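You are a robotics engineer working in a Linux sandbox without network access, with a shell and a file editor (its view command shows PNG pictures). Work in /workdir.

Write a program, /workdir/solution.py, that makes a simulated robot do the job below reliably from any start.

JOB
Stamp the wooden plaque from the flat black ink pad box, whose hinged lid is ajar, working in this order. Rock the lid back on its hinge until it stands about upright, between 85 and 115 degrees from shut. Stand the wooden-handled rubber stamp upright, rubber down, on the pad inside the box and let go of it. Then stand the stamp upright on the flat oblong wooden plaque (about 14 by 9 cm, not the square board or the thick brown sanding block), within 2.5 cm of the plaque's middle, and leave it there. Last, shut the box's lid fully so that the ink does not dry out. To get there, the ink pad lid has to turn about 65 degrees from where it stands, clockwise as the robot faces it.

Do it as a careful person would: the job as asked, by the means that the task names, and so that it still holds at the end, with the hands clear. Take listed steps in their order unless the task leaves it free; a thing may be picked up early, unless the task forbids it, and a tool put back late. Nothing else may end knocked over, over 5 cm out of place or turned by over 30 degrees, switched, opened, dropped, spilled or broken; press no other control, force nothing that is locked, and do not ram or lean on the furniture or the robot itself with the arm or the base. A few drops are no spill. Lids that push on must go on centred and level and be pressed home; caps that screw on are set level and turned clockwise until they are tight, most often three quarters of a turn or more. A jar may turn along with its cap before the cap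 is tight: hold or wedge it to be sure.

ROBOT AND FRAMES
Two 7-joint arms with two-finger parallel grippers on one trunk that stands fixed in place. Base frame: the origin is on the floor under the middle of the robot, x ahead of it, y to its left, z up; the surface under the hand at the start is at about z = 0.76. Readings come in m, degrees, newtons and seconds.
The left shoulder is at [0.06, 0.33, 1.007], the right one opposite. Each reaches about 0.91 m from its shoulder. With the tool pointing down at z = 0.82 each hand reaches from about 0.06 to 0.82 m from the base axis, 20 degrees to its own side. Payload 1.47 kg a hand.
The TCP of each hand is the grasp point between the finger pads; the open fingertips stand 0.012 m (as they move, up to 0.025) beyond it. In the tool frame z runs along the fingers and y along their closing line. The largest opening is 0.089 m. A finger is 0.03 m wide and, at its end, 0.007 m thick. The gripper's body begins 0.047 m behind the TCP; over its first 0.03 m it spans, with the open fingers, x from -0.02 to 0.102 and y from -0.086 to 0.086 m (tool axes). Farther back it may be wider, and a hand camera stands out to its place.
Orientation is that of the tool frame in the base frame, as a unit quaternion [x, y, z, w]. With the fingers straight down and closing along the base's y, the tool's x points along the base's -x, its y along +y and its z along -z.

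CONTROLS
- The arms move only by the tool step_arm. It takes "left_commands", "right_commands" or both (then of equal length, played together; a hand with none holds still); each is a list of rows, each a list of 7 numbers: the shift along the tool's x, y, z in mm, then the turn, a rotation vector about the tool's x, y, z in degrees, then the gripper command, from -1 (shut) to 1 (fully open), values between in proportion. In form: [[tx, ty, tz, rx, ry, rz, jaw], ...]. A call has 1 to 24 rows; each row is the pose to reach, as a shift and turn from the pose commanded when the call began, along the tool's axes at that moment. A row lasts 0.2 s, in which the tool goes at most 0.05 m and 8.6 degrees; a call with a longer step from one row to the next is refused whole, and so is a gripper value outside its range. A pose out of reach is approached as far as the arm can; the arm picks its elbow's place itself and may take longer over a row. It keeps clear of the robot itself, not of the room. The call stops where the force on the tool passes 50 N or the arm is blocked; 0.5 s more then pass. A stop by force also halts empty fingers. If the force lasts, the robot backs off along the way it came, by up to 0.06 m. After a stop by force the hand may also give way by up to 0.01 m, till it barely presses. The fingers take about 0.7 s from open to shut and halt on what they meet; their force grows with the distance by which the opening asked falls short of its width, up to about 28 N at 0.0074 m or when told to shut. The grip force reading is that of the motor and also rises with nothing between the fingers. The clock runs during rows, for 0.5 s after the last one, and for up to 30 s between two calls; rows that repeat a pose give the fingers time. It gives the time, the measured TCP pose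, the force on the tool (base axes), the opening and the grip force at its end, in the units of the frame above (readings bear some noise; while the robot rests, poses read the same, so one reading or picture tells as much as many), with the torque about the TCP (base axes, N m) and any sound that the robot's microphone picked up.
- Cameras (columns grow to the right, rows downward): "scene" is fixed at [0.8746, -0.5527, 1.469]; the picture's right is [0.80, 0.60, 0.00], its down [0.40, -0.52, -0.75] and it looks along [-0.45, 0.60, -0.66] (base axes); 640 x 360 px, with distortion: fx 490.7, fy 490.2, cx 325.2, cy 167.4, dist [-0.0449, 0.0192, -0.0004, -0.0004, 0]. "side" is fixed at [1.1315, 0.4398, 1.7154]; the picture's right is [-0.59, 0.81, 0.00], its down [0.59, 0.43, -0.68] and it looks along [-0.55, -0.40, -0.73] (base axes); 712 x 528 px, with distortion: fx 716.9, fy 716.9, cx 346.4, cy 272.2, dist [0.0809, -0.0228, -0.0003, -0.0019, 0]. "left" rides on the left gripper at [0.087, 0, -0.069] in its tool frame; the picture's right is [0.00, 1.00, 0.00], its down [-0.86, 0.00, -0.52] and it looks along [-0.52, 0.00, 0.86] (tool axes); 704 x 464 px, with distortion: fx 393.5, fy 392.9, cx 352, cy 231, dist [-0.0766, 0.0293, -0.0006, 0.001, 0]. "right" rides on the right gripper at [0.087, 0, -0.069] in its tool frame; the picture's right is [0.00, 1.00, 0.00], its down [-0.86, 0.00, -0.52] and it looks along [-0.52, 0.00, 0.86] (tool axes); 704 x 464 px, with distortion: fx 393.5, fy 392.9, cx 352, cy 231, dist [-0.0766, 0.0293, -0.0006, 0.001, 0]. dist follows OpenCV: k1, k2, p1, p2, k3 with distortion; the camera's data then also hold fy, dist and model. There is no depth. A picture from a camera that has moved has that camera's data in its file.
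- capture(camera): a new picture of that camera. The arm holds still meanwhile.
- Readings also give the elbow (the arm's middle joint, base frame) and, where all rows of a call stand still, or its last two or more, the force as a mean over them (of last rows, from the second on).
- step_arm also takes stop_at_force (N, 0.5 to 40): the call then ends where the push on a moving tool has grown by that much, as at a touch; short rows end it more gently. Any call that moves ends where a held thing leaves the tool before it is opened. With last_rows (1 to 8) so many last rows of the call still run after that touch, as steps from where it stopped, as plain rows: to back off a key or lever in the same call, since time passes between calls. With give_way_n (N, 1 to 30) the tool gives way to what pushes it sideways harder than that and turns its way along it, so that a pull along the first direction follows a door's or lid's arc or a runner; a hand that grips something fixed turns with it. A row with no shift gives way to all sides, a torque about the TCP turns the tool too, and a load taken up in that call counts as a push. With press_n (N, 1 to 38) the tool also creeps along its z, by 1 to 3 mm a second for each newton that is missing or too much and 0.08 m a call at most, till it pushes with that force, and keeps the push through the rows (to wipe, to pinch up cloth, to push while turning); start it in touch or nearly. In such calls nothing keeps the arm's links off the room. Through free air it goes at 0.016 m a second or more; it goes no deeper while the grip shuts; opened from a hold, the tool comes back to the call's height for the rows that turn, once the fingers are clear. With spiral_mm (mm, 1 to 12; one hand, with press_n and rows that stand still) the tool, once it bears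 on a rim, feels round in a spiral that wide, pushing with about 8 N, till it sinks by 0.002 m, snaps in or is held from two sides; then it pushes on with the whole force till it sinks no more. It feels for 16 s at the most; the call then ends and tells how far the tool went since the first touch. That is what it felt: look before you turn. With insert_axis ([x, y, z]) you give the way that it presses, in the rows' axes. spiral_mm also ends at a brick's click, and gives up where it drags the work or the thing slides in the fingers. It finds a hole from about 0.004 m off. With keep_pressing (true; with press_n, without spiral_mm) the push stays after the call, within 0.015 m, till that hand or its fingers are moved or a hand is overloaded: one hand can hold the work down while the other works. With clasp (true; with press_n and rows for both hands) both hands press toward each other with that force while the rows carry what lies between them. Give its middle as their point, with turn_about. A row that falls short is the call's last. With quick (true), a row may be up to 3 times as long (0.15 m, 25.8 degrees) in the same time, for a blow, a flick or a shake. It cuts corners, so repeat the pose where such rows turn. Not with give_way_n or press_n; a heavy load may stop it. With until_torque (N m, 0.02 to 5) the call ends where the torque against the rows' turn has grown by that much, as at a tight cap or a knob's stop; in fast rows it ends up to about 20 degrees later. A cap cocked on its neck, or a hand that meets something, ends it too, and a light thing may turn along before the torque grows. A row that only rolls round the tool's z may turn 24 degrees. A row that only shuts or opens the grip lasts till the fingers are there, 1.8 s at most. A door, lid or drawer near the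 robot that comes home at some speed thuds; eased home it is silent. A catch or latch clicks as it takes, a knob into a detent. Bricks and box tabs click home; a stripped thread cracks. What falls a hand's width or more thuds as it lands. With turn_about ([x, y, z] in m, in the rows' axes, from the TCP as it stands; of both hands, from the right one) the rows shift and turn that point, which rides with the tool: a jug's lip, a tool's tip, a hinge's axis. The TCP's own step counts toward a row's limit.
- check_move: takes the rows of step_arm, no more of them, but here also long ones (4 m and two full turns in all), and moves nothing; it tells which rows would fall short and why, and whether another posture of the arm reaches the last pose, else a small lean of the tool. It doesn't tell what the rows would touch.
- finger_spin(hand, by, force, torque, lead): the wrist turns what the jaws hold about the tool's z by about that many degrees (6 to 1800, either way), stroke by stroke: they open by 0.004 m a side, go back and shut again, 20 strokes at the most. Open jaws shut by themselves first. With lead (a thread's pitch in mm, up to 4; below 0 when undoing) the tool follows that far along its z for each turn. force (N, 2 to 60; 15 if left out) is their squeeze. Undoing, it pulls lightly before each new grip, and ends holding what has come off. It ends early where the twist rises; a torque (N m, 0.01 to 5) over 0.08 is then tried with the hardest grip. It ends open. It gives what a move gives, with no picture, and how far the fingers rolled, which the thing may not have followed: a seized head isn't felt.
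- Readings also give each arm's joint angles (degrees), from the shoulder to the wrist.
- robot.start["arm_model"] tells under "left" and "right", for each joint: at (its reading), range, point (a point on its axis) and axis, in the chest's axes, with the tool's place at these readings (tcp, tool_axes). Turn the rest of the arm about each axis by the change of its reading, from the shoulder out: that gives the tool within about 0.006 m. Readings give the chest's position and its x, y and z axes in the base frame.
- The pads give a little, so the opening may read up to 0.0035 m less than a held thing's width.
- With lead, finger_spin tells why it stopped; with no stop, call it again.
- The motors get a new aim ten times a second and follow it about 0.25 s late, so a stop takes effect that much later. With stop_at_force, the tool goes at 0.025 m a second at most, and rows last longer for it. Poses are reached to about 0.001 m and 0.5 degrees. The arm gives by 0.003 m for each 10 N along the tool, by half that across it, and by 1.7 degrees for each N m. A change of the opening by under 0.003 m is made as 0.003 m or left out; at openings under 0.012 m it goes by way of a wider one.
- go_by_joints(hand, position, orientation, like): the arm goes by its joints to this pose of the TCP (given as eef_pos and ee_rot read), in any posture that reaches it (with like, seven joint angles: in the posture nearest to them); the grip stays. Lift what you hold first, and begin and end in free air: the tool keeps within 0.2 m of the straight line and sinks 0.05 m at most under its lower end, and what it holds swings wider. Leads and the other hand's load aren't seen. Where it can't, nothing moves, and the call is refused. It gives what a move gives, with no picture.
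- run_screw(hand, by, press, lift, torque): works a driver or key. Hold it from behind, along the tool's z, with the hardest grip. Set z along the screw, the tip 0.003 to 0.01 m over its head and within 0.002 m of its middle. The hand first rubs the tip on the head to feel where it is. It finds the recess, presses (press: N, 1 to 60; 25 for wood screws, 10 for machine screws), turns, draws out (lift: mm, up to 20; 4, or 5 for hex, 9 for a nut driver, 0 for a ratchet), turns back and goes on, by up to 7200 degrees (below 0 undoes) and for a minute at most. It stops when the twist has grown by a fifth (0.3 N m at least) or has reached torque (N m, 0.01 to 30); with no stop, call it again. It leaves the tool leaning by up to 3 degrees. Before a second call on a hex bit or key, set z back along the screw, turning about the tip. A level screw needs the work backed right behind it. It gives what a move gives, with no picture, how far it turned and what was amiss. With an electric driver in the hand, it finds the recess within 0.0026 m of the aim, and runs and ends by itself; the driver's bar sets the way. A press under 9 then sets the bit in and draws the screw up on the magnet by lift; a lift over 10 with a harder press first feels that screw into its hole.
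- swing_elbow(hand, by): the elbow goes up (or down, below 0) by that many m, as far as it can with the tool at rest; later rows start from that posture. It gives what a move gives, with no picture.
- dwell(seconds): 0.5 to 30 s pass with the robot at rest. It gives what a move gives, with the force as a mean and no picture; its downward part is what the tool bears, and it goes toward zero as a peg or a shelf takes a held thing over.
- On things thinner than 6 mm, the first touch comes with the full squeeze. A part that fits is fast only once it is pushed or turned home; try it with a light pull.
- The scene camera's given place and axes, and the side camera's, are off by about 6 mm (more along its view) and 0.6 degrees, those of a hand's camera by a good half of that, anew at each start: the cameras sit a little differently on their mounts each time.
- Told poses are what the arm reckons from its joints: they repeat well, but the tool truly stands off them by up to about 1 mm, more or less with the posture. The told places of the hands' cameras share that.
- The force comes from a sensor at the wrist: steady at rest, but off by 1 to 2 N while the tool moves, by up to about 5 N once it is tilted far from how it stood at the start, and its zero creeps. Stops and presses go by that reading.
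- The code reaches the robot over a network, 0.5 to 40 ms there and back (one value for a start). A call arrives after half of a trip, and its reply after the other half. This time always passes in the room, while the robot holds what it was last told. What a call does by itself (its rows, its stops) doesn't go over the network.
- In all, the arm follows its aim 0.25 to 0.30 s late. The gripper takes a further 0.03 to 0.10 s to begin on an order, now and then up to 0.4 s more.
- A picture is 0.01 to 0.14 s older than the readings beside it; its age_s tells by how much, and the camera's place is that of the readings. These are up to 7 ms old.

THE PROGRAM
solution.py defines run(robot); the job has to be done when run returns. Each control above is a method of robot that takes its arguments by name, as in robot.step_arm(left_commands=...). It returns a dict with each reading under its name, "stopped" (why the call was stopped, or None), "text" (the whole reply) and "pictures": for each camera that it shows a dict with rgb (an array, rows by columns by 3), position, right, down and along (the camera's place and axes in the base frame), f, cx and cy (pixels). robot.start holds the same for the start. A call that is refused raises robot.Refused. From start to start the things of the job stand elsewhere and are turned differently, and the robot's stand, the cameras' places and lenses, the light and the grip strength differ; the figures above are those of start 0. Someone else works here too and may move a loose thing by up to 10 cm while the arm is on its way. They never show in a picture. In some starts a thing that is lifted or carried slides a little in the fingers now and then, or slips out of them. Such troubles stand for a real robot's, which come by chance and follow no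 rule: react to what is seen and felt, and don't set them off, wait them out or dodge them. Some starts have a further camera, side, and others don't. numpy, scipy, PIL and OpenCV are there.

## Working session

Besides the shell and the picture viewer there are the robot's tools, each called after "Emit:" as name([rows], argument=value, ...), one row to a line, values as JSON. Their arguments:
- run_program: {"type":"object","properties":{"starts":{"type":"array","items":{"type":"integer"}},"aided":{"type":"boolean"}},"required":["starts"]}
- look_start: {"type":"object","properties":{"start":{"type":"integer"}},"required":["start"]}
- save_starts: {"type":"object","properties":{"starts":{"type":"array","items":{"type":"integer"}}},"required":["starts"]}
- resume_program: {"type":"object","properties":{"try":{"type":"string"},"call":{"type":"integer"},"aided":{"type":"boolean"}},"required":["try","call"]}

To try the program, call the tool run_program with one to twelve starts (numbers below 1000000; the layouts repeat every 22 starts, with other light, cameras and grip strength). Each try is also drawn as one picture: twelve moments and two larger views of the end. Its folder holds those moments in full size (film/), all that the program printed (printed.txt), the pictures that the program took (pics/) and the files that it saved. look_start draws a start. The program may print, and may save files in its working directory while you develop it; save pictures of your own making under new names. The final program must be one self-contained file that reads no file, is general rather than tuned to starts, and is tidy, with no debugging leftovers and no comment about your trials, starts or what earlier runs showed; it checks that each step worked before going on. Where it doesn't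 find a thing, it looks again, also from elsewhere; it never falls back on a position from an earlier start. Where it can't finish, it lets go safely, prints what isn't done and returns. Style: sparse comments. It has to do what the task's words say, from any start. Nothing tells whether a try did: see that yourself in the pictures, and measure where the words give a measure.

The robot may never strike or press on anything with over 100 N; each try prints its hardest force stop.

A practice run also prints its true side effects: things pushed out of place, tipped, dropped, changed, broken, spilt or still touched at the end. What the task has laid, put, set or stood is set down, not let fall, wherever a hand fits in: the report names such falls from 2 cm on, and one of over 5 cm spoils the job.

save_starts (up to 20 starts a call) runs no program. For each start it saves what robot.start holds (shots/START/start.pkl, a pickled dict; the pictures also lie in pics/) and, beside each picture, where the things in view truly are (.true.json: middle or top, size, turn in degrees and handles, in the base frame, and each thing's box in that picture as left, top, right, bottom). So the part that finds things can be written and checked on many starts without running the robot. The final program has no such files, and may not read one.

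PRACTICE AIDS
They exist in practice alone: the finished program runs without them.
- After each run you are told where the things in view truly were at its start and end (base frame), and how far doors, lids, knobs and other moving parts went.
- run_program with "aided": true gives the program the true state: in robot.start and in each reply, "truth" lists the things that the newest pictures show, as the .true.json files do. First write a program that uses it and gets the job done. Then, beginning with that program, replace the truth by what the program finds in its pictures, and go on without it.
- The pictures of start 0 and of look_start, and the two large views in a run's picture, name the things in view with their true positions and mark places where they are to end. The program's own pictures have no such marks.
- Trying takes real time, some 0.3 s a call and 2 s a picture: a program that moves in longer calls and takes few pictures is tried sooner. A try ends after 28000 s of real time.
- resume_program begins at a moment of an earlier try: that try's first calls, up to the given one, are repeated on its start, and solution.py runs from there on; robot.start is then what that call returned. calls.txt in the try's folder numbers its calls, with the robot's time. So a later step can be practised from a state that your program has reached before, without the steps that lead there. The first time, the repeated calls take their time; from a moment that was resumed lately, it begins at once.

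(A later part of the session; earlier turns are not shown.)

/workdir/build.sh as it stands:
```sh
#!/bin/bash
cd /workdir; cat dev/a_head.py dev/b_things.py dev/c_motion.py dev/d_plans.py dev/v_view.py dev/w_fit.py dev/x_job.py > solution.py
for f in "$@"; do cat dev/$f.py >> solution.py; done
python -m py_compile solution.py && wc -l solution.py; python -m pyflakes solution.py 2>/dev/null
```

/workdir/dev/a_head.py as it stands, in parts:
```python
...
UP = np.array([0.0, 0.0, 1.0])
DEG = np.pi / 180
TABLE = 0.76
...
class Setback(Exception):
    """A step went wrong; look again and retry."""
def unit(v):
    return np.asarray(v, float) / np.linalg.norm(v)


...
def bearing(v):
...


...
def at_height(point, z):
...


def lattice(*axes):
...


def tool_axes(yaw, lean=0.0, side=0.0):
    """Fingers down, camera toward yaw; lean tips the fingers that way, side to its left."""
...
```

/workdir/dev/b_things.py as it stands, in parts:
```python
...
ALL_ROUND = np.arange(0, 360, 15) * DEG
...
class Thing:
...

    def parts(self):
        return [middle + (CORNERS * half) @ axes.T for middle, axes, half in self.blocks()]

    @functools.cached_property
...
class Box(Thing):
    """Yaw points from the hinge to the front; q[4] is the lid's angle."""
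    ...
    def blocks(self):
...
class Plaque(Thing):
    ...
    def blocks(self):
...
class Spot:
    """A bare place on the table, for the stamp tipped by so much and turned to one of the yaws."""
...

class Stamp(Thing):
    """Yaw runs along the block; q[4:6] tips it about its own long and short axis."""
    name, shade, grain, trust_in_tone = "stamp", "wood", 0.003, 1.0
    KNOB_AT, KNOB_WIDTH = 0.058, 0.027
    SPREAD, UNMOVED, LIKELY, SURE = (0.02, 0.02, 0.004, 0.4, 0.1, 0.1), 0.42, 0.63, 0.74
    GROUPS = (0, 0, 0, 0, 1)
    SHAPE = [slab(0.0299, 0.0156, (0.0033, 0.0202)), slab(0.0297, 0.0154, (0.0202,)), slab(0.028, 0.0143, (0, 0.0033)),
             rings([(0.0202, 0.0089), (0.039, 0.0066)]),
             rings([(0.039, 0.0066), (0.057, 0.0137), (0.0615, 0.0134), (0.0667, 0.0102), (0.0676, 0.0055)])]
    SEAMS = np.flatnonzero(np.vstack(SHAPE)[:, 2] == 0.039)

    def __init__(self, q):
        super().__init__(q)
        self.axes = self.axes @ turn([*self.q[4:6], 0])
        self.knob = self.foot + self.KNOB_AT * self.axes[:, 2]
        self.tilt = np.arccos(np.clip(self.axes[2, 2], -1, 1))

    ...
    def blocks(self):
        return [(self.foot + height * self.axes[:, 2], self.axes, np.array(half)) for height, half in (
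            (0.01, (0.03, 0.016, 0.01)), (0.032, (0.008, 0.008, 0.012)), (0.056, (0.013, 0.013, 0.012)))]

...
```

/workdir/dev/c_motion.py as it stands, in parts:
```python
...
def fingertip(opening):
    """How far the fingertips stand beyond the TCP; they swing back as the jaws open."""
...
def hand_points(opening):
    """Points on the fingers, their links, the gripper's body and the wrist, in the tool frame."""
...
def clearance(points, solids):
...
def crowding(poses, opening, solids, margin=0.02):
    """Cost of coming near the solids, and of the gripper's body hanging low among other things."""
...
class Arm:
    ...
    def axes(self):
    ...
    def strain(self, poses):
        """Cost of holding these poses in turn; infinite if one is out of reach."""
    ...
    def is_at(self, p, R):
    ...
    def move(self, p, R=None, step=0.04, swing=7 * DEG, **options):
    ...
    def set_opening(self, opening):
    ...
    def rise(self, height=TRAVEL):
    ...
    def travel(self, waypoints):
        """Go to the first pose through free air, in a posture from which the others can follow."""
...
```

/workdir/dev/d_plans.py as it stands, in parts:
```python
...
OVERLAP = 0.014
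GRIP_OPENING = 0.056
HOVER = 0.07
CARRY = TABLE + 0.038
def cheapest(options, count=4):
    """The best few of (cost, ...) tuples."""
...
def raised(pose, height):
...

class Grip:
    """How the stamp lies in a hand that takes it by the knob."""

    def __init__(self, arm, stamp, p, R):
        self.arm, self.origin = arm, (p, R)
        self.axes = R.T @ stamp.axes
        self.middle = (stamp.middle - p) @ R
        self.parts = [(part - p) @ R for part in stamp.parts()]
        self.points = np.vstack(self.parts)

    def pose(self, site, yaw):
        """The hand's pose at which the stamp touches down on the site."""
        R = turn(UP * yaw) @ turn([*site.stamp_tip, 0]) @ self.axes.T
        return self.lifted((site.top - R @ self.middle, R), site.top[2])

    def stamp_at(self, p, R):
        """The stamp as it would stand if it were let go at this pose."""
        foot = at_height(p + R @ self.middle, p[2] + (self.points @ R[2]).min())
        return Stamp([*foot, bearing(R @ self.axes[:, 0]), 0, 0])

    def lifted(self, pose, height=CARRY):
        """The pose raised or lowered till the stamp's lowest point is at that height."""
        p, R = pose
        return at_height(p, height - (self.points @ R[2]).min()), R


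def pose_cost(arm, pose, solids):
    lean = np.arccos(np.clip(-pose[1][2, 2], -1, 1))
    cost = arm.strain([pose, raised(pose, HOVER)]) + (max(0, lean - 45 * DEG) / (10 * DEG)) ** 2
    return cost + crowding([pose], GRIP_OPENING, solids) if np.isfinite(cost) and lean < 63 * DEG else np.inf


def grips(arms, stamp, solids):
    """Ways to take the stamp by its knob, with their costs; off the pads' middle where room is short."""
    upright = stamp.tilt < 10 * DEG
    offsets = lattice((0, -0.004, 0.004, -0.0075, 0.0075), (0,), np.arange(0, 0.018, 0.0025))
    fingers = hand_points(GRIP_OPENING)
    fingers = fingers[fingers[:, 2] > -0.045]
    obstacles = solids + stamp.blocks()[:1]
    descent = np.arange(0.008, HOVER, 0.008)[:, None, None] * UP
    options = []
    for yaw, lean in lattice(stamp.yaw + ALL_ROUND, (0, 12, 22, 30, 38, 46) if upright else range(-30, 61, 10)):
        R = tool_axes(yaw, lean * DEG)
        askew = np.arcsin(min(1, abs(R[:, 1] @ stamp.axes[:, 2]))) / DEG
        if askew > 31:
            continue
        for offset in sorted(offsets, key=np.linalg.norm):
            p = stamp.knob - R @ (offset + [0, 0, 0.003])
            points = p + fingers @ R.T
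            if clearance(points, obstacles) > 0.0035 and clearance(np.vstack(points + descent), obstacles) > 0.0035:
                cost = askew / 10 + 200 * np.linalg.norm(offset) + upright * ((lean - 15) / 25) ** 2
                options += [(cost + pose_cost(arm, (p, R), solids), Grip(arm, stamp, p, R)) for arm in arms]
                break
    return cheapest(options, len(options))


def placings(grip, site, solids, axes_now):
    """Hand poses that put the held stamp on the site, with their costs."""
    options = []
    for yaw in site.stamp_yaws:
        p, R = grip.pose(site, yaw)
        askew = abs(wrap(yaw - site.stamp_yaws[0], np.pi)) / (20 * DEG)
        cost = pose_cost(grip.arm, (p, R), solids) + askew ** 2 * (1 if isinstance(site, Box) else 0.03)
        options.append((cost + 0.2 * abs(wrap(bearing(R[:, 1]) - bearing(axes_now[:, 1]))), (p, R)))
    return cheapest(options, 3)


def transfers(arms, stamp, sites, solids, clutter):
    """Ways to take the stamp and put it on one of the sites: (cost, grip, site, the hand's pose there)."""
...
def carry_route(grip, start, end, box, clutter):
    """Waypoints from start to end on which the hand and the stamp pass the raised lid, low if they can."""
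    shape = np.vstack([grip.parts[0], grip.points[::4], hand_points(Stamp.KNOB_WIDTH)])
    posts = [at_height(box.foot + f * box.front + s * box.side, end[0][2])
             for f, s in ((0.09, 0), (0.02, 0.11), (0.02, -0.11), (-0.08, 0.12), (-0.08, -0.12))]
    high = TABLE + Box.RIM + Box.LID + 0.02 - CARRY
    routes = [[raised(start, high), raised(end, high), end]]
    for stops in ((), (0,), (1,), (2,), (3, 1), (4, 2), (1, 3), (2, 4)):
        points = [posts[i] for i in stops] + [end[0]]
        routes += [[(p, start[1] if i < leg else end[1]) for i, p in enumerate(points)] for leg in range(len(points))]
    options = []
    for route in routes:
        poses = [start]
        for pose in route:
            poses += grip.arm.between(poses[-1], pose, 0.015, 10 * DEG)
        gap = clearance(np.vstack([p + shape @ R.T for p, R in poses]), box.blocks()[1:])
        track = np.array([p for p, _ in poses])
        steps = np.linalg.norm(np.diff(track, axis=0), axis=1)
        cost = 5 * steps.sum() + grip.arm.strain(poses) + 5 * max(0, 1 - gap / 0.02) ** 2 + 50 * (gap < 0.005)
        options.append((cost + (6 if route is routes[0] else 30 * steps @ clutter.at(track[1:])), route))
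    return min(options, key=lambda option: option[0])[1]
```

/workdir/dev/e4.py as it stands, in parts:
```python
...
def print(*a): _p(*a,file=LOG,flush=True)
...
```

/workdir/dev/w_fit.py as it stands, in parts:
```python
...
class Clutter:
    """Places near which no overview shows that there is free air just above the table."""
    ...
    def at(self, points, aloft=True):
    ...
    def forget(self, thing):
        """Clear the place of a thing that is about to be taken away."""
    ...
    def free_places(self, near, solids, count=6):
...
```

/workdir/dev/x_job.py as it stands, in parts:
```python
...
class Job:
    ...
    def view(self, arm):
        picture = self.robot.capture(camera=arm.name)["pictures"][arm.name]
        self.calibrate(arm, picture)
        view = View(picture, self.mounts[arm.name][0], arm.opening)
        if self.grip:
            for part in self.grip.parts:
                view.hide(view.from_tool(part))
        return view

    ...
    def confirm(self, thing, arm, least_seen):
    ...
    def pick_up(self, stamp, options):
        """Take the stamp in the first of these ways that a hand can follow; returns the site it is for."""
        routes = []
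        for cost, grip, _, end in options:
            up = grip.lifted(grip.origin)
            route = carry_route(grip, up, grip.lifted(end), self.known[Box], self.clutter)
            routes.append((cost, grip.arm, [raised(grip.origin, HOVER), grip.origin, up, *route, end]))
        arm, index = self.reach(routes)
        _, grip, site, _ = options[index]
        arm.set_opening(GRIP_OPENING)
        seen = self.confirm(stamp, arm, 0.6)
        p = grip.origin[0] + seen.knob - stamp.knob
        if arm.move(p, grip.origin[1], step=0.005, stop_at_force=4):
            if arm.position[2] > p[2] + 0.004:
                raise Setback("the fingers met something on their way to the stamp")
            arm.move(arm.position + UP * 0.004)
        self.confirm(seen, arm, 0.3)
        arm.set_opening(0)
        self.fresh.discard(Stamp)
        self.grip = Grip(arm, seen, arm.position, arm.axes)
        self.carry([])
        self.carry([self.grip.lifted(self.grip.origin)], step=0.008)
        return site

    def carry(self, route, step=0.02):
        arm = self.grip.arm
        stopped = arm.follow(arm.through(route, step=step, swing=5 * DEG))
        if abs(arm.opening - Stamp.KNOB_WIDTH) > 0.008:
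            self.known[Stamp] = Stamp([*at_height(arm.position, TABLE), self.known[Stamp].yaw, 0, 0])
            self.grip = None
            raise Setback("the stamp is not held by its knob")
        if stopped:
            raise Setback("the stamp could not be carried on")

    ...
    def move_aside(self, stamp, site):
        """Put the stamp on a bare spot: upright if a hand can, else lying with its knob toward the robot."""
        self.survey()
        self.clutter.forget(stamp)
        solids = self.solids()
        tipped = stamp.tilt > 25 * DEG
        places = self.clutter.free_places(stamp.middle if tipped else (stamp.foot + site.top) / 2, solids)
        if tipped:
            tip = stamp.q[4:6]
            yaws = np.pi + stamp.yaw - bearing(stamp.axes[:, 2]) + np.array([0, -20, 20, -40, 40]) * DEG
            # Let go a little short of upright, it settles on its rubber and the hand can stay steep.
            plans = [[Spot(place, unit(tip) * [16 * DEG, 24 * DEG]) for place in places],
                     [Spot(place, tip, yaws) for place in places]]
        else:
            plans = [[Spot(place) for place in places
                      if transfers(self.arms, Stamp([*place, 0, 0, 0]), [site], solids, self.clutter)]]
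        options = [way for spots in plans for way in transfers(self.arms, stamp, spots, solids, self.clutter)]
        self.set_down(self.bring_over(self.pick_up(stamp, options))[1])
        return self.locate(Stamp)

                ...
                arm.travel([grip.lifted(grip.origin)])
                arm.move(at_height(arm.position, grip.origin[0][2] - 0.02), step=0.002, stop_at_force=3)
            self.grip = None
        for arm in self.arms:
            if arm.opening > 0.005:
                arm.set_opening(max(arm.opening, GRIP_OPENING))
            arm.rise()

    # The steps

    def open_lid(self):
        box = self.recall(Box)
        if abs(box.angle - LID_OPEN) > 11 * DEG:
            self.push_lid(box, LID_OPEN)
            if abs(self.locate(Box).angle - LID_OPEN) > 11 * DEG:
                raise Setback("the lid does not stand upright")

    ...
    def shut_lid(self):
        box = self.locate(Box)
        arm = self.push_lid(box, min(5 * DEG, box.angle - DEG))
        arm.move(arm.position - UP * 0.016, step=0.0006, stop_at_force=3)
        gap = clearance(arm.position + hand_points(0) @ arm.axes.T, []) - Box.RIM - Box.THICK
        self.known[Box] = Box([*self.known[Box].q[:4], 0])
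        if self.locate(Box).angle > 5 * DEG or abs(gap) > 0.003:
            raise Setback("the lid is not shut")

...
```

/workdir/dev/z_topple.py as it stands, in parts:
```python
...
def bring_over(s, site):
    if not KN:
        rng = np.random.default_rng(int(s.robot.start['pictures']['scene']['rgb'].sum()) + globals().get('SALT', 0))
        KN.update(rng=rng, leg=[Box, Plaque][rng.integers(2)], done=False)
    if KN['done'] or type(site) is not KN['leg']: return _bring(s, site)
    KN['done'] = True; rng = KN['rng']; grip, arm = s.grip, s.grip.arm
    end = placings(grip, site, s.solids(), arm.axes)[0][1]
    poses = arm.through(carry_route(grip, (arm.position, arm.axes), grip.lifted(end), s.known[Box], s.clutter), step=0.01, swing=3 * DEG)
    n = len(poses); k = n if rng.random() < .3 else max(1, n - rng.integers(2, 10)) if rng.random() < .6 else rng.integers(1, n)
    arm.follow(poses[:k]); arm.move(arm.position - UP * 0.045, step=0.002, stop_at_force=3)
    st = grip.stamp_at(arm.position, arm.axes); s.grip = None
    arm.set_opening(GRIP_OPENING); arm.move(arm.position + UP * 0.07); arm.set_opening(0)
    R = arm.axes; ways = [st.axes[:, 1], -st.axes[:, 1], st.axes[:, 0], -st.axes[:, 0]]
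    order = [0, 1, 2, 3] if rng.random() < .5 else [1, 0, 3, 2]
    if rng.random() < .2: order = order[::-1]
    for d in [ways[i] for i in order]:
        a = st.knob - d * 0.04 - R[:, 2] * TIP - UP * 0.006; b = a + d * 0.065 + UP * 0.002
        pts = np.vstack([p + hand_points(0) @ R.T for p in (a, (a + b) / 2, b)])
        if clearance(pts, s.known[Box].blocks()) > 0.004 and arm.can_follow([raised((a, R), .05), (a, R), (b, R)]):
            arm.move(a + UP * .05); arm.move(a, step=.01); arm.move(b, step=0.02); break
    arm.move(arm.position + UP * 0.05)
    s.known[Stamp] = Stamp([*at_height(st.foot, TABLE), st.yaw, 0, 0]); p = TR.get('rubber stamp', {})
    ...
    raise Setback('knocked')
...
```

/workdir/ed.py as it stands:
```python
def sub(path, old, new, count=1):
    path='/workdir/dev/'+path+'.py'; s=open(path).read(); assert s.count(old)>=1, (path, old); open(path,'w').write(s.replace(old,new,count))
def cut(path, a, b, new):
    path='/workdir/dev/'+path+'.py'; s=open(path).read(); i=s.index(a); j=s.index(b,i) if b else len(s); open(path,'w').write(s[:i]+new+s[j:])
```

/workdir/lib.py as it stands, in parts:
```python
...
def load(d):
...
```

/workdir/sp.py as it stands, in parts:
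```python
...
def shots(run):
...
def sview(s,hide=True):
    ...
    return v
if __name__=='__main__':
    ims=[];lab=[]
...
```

```bash
cd /workdir; python - <<'E'
from ed import *
sub('b_things','    KNOB_AT, KNOB_WIDTH = 0.058, 0.027\n','    KNOB, ENDS, SIDES = Hold(0.058, 0.027), Hold(0.012, 0.06), Hold(0.012, 0.031)\n')
sub('b_things','        self.knob = self.foot + self.KNOB_AT * self.axes[:, 2]\n','')
sub('b_things','''    def parts(self):
        return [self.foot + part @ self.axes.T for part in self.SHAPE]
''','''    def at(self, height):
        return self.foot + height * self.axes[:, 2]

    def parts(self):
        return [self.foot + part @ self.axes.T for part in self.SHAPE]
''')
sub('b_things','return [(self.foot + height * self.axes[:, 2], self.axes','return [(self.at(height), self.axes')
sub('b_things','''class Stamp(Thing):''','''class Hold:
    """A place on the stamp's axis where it can be pinched."""

    def __init__(self, height, width):
        self.height, self.width, self.opening = height, width, width + 0.029


class Stamp(Thing):''')
sub('d_plans','GRIP_OPENING = 0.056\n','')
sub('d_plans','''    """How the stamp lies in a hand that takes it by the knob."""

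    def __init__(self, arm, stamp, p, R):
        self.arm, self.origin = arm, (p, R)
''','''    """How the stamp lies in a hand that takes it at the pose p, R."""

    def __init__(self, arm, stamp, hold, p, R):
        self.arm, self.hold, self.origin = arm, hold, (p, R)
''')
sub('d_plans','''        return at_height(p, height - (self.points @ R[2]).min()), R

''','''        return at_height(p, height - (self.points @ R[2]).min()), R

    def cost(self, pose, solids):
        lean = np.arccos(np.clip(-pose[1][2, 2], -1, 1))
        cost = self.arm.strain([pose, raised(pose, HOVER)]) + (max(0, lean - 45 * DEG) / (10 * DEG)) ** 2
        if np.isinf(cost) or lean > 63 * DEG or clearance(pose[0] + hand_points(self.hold.width) @ pose[1].T, solids) < 0:
            return np.inf
        return cost + crowding([pose], self.hold.opening, solids)

    @property
    def holds(self):
        return abs(self.arm.opening - self.hold.width) < 0.008

''')
cut('d_plans','def pose_cost(','def placings(','''def pinches(stamp):
    """(cost, hold, the hand's axes): by the knob, and as a last resort by the block of a tipped stamp."""
    upright = stamp.tilt < 10 * DEG
    for lean in (0, 12, 22, 30, 38, 46) if upright else range(-30, 61, 10):
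        for yaw in stamp.yaw + ALL_ROUND:
            R = tool_axes(yaw, lean * DEG)
            askew = np.arcsin(min(1, abs(R[:, 1] @ stamp.axes[:, 2]))) / DEG
            if askew < 31:
                yield askew / 10 + upright * ((lean - 15) / 25) ** 2, Stamp.KNOB, R
        for hold, line in zip((Stamp.ENDS, Stamp.SIDES) * 2, [*stamp.axes.T[:2], *-stamp.axes.T[:2]]):
            if not upright and abs(line[2]) < 0.6:
                yield 8, hold, tool_axes(bearing(line) + np.pi / 2, lean * DEG, -np.arcsin(line[2]))


def grips(arms, stamp, solids):
    """Ways to take the stamp from above, with their costs; off the pads' middle where room is short."""
    offsets = lattice((0, -0.004, 0.004, -0.0075, 0.0075), (0,), np.arange(0, 0.018, 0.0025))
    obstacles = solids + stamp.blocks()
    descent = np.arange(0.008, HOVER, 0.008)[:, None, None] * UP
    options = []
    for cost, hold, R in pinches(stamp):
        hand = hand_points(hold.opening)
        hand = hand[hand[:, 2] > -0.05] @ R.T
        pads = lattice((-0.015, 0, 0.015), (-hold.width / 2, hold.width / 2), (fingertip(hold.width),)) @ R.T
        for offset in sorted(offsets, key=np.linalg.norm):
            p = stamp.at(hold.height) - R @ (offset + [0, 0, 0.003])
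            if (clearance(p + pads, solids) > 0.001 and clearance(p + hand, obstacles) > 0.0035
                    and clearance(np.vstack(p + hand + descent), obstacles) > 0.0035):
                for arm in arms:
                    grip = Grip(arm, stamp, hold, p, R)
                    options.append((cost + 200 * np.linalg.norm(offset) + grip.cost((p, R), solids), grip))
                break
    return cheapest(options, len(options))


''')
sub('d_plans','cost = pose_cost(grip.arm, (p, R), solids) + askew','cost = grip.cost((p, R), solids) + askew')
sub('d_plans','hand_points(Stamp.KNOB_WIDTH)])','hand_points(grip.hold.width)])')
sub('w_fit','hand_points(GRIP_OPENING)','hand_points(0)')
sub('x_job','''        arm.set_opening(GRIP_OPENING)
        seen = self.confirm(stamp, arm, 0.6)
        p = grip.origin[0] + seen.knob - stamp.knob
''','''        arm.set_opening(grip.hold.opening)
        seen = self.confirm(stamp, arm, 0.6)
        p = grip.origin[0] + seen.at(grip.hold.height) - stamp.at(grip.hold.height)
''')
sub('x_job','Grip(arm, seen, arm.position, arm.axes)','Grip(arm, seen, grip.hold, arm.position, arm.axes)')
sub('x_job','        if abs(arm.opening - Stamp.KNOB_WIDTH) > 0.008:\n','        if not self.grip.holds:\n')
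sub('x_job','"the stamp is not held by its knob"','"the stamp is not in the fingers"')
sub('x_job','''        self.grip = None
        arm.set_opening(GRIP_OPENING)
''','''        self.grip = None
        arm.set_opening(grip.hold.opening)
''')
cut('x_job','        if self.grip:\n            grip, arm = self.grip, self.grip.arm\n            if abs','    # The steps','''        grip, self.grip = self.grip, None
        if grip:
            if grip.holds:
                grip.arm.travel([grip.lifted(grip.origin)])
                grip.arm.move(at_height(grip.arm.position, grip.origin[0][2] - 0.02), step=0.002, stop_at_force=3)
            grip.arm.set_opening(grip.hold.opening)
        for arm in self.arms:
            arm.rise()

''')
sub('z_topple','GRIP_OPENING','0.056'); sub('z_topple','st.knob','st.at(.058)')
E
grep -n "GRIP_OPENING\|KNOB_\|\.knob" dev/[a-dv-z]_*.py; sed -n '/def clear_hands/,/The steps/p' dev_bak2/x_job.py; cat > rp4.py <<'E'
src=open('sp.py').read(); exec(src[:src.index("if __name__")])
ln=lambda R:np.degrees(np.arccos(-R[2,2]))*np.sign(R[2,0])
D=lambda q:[*q[:3],*np.radians(q[3:])]
S=shots('015_start236'); K=S[-1]['known']; G=lambda q:[*q[:3],*np.degrees(q[3:])]
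V=[sview(s) for s in S[:4]]
for n,st,box,pl in [(236,G(K['Stamp']),G(K['Box']),G(K['Plaque'])),(139,[0.756,0.018,0.795,138.589,108.815,1.094],[0.751,-0.287,0.76,246.948,98.806],[0.747,-0.028,0.76,0.211]),
  (139,[0.753,0.031,0.789,90.169,100.445,32.276],[0.751,-0.287,0.76,246.948,98.806],[0.747,-0.028,0.76,0.211]),
  (142,[0.463,-0.369,0.782,6.699,35.016,0.502],[0.464,-0.366,0.76,96.791,98.845],None),
  (147,[0.531,0.084,0.788,253.119,66.242,0.829],[0.513,0.09,0.76,343.475,99.282],None),
  (147,[0.6,0.2,0.76,253.119,0,0],[0.513,0.0,0.76,343.475,99.282],None)]:
    class R: start=pickle.load(open(f'shots/{n%22}/start.pkl','rb'))
    arms=[Arm(R,'left'),Arm(R,'right')]
    st=Stamp(D(st)); box=Box(D(box)); solids=box.blocks()+(Plaque(D(pl)).blocks() if pl else []); t0=time.time()
    Gs=grips(arms,st,solids); print(n,len(Gs),'%.1fs'%(time.time()-t0),st.q)
    cl=Clutter(V); cl.forget(st); places=cl.free_places(st.middle,solids); tip=st.q[4:6]
    if st.tilt<.1: continue
    yaws = np.pi + st.yaw - bearing(st.axes[:, 2]) + np.array([0, -20, 20, -40, 40]) * DEG
    for plan in ([Spot(p, unit(tip) * [16 * DEG, 24 * DEG]) for p in places],[Spot(p, tip, yaws) for p in places]):
        for c,g,s,e in transfers(arms,st,plan,solids,cl)[:1]: print('   %.1f %s w%.3f pick %.0f place %.0f'%(c,g.arm.name,g.hold.width,ln(g.origin[1]),ln(e[1])),np.int32((st.at(g.hold.height)-g.origin[0])@g.origin[1]*1e3),s.top,np.degrees(s.stamp_tip),'%.1fs'%(time.time()-t0))
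E
python rp4.py
```

```text
    def clear_hands(self):
        """Put back what is held and lift the hands out of the way."""
        if self.grip:
            grip, arm = self.grip, self.grip.arm
            if abs(arm.opening - Stamp.KNOB_WIDTH) < 0.008:
                arm.travel([grip.lifted(grip.origin)])
                arm.move(at_height(arm.position, grip.origin[0][2] - 0.02), step=0.002, stop_at_force=3)
            self.grip = None
        for arm in self.arms:
            if arm.opening > 0.005:
                arm.set_opening(max(arm.opening, GRIP_OPENING))
            arm.rise()

    # The steps
236 3 0.4s [ 0.79 -0.01  0.8   0.62  1.98  0.06]
139 8 0.6s [0.76 0.02 0.8  2.42 1.9  0.02]
139 9 0.4s [0.75 0.03 0.79 1.57 1.75 0.56]
   23.4 right w0.060 pick 34 place 34 [-4  0 10] [0.6  0.08 0.76] [100.44  32.28] 1.3s
142 28 0.8s [ 0.46 -0.37  0.78  0.12  0.61  0.01]
   6.4 right w0.027 pick 30 place 49 [ 7  0 20] [ 0.64 -0.36  0.76] [16.    0.34] 2.1s
   7.0 right w0.027 pick 40 place 40 [ 7  0 20] [ 0.5  -0.2   0.76] [35.02  0.5 ] 3.0s
147 23 0.4s [0.53 0.08 0.79 4.42 1.16 0.01]
   16.3 left w0.060 pick 40 place -10 [-3  0 12] [0.56 0.2  0.76] [16.   0.3] 1.3s
   16.4 right w0.060 pick 40 place 40 [-3  0 12] [0.44 0.2  0.76] [66.24  0.83] 1.8s
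147 156 0.3s [0.6  0.2  0.76 4.42 0.   0.  ]
```

```bash
cd /workdir; python - <<'E'
from ed import *
sub('x_job','''                     [Spot(place, tip, yaws) for place in places]]''','''                     [Spot(place, tip, yaws) for place in places], [Spot(place, tip) for place in places]]''')
sub('d_plans','''        if np.isinf(cost) or lean > 63 * DEG or clearance(pose[0] + hand_points(self.hold.width) @ pose[1].T, solids) < 0:
            return np.inf
        return cost + crowding([pose], self.hold.opening, solids)
''','''        if np.isinf(cost) or lean > 63 * DEG or not self.pads_clear(*pose, solids):
            return np.inf
        return cost + crowding([pose], self.hold.opening, solids)

    def pads_clear(self, p, R, solids):
        return clearance(p + hand_points(self.hold.width) @ R.T, solids) > 0.001
''')
cut('d_plans','        pads = lattice((-0.015, 0, 0.015)','    return cheapest(options, len(options))','''        for offset in sorted(offsets, key=np.linalg.norm):
            p = stamp.at(hold.height) - R @ (offset + [0, 0, 0.003])
            if pads_clear(hold, p, R, solids) and clearance(np.vstack(p + hand + descent), obstacles) > 0.0035:
                for arm in arms:
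                    grip = Grip(arm, stamp, hold, p, R)
                    options.append((cost + 200 * np.linalg.norm(offset) + grip.cost((p, R), solids), grip))
                break
''')
sub('d_plans','np.arange(0.008, HOVER, 0.008)','np.arange(0, HOVER, 0.008)')
sub('d_plans','''
    def pads_clear(self, p, R, solids):
        return clearance(p + hand_points(self.hold.width) @ R.T, solids) > 0.001
''','')
sub('d_plans','not self.pads_clear(*pose, solids)','not pads_clear(self.hold, *pose, solids)')
sub('d_plans','class Grip:','''def pads_clear(hold, p, R, solids):
    return clearance(p + hand_points(hold.width) @ R.T, solids) > 0.001


class Grip:''')
E
sed -i 's/\[Spot(p, tip, yaws) for p in places\])/[Spot(p, tip, yaws) for p in places],[Spot(p, tip) for p in places])/' rp4.py; python rp4.py
```

```text
236 3 1.1s [ 0.79 -0.01  0.8   0.62  1.98  0.06]
   14.5 left w0.060 pick 40 place 40 [-7  0 10] [0.68 0.1  0.76] [113.59   3.29] 4.9s
139 8 1.2s [0.76 0.02 0.8  2.42 1.9  0.02]
   12.5 right w0.060 pick 30 place 30 [-4  0 10] [0.66 0.14 0.76] [108.81   1.09] 5.0s
139 13 1.3s [0.75 0.03 0.79 1.57 1.75 0.56]
   19.4 left w0.060 pick -20 place -20 [ 0  0 10] [0.66 0.14 0.76] [100.44  32.28] 4.2s
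   17.9 left w0.060 pick 20 place 20 [ 0  0 10] [0.66 0.08 0.76] [100.44  32.28] 6.0s
142 28 0.9s [ 0.46 -0.37  0.78  0.12  0.61  0.01]
   6.4 right w0.027 pick 30 place 49 [ 7  0 20] [ 0.64 -0.36  0.76] [16.    0.34] 2.4s
   7.0 right w0.027 pick 40 place 40 [ 7  0 20] [ 0.5  -0.2   0.76] [35.02  0.5 ] 3.4s
   5.9 right w0.027 pick 40 place 40 [ 7  0 20] [ 0.58 -0.36  0.76] [35.02  0.5 ] 4.9s
147 23 0.4s [0.53 0.08 0.79 4.42 1.16 0.01]
   16.3 left w0.060 pick 40 place -10 [-3  0 12] [0.56 0.2  0.76] [16.   0.3] 1.3s
   16.4 right w0.060 pick 40 place 40 [-3  0 12] [0.44 0.2  0.76] [66.24  0.83] 1.9s
   16.7 right w0.060 pick 40 place 40 [-3  0 12] [0.42 0.14 0.76] [66.24  0.83] 2.9s
147 156 0.3s [0.6  0.2  0.76 4.42 0.   0.  ]
```

```bash
cd /workdir; python - <<'E'
from ed import *
sub('d_plans','''
    @property
    def holds(self):
        return abs(self.arm.opening - self.hold.width) < 0.008
''','')
cut('x_job','        if not self.grip.holds:\n','        if stopped:','''        if arm.opening < 0.005:
            self.known[Stamp] = Stamp([*at_height(arm.position, TABLE), self.known[Stamp].yaw, 0, 0])
            self.grip = None
            raise Setback("the stamp is not in the fingers")
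        if abs(arm.opening - self.grip.hold.width) > 0.008:
            raise Setback("the stamp is not held properly")
''')
cut('x_job','        if grip:\n            if grip.holds:','        for arm in self.arms:\n            arm.rise()','''        if grip:
            arm = grip.arm
            if not arm.is_at(*grip.origin):
                arm.travel([grip.lifted(grip.origin)])
                arm.move(at_height(arm.position, grip.origin[0][2] - 0.02), step=0.002, stop_at_force=3)
            arm.set_opening(grip.hold.opening)
''')
# harness: knock near the end of the carry only
sub('z_topple','k = n if rng.random() < .3 else max(1, n - rng.integers(2, 10)) if rng.random() < .6 else rng.integers(1, n)','k = n if rng.random() < .45 else max(1, n - rng.integers(2, 8))')
E
./build.sh z_trace z_topple
```

```text
1449 solution.py
```

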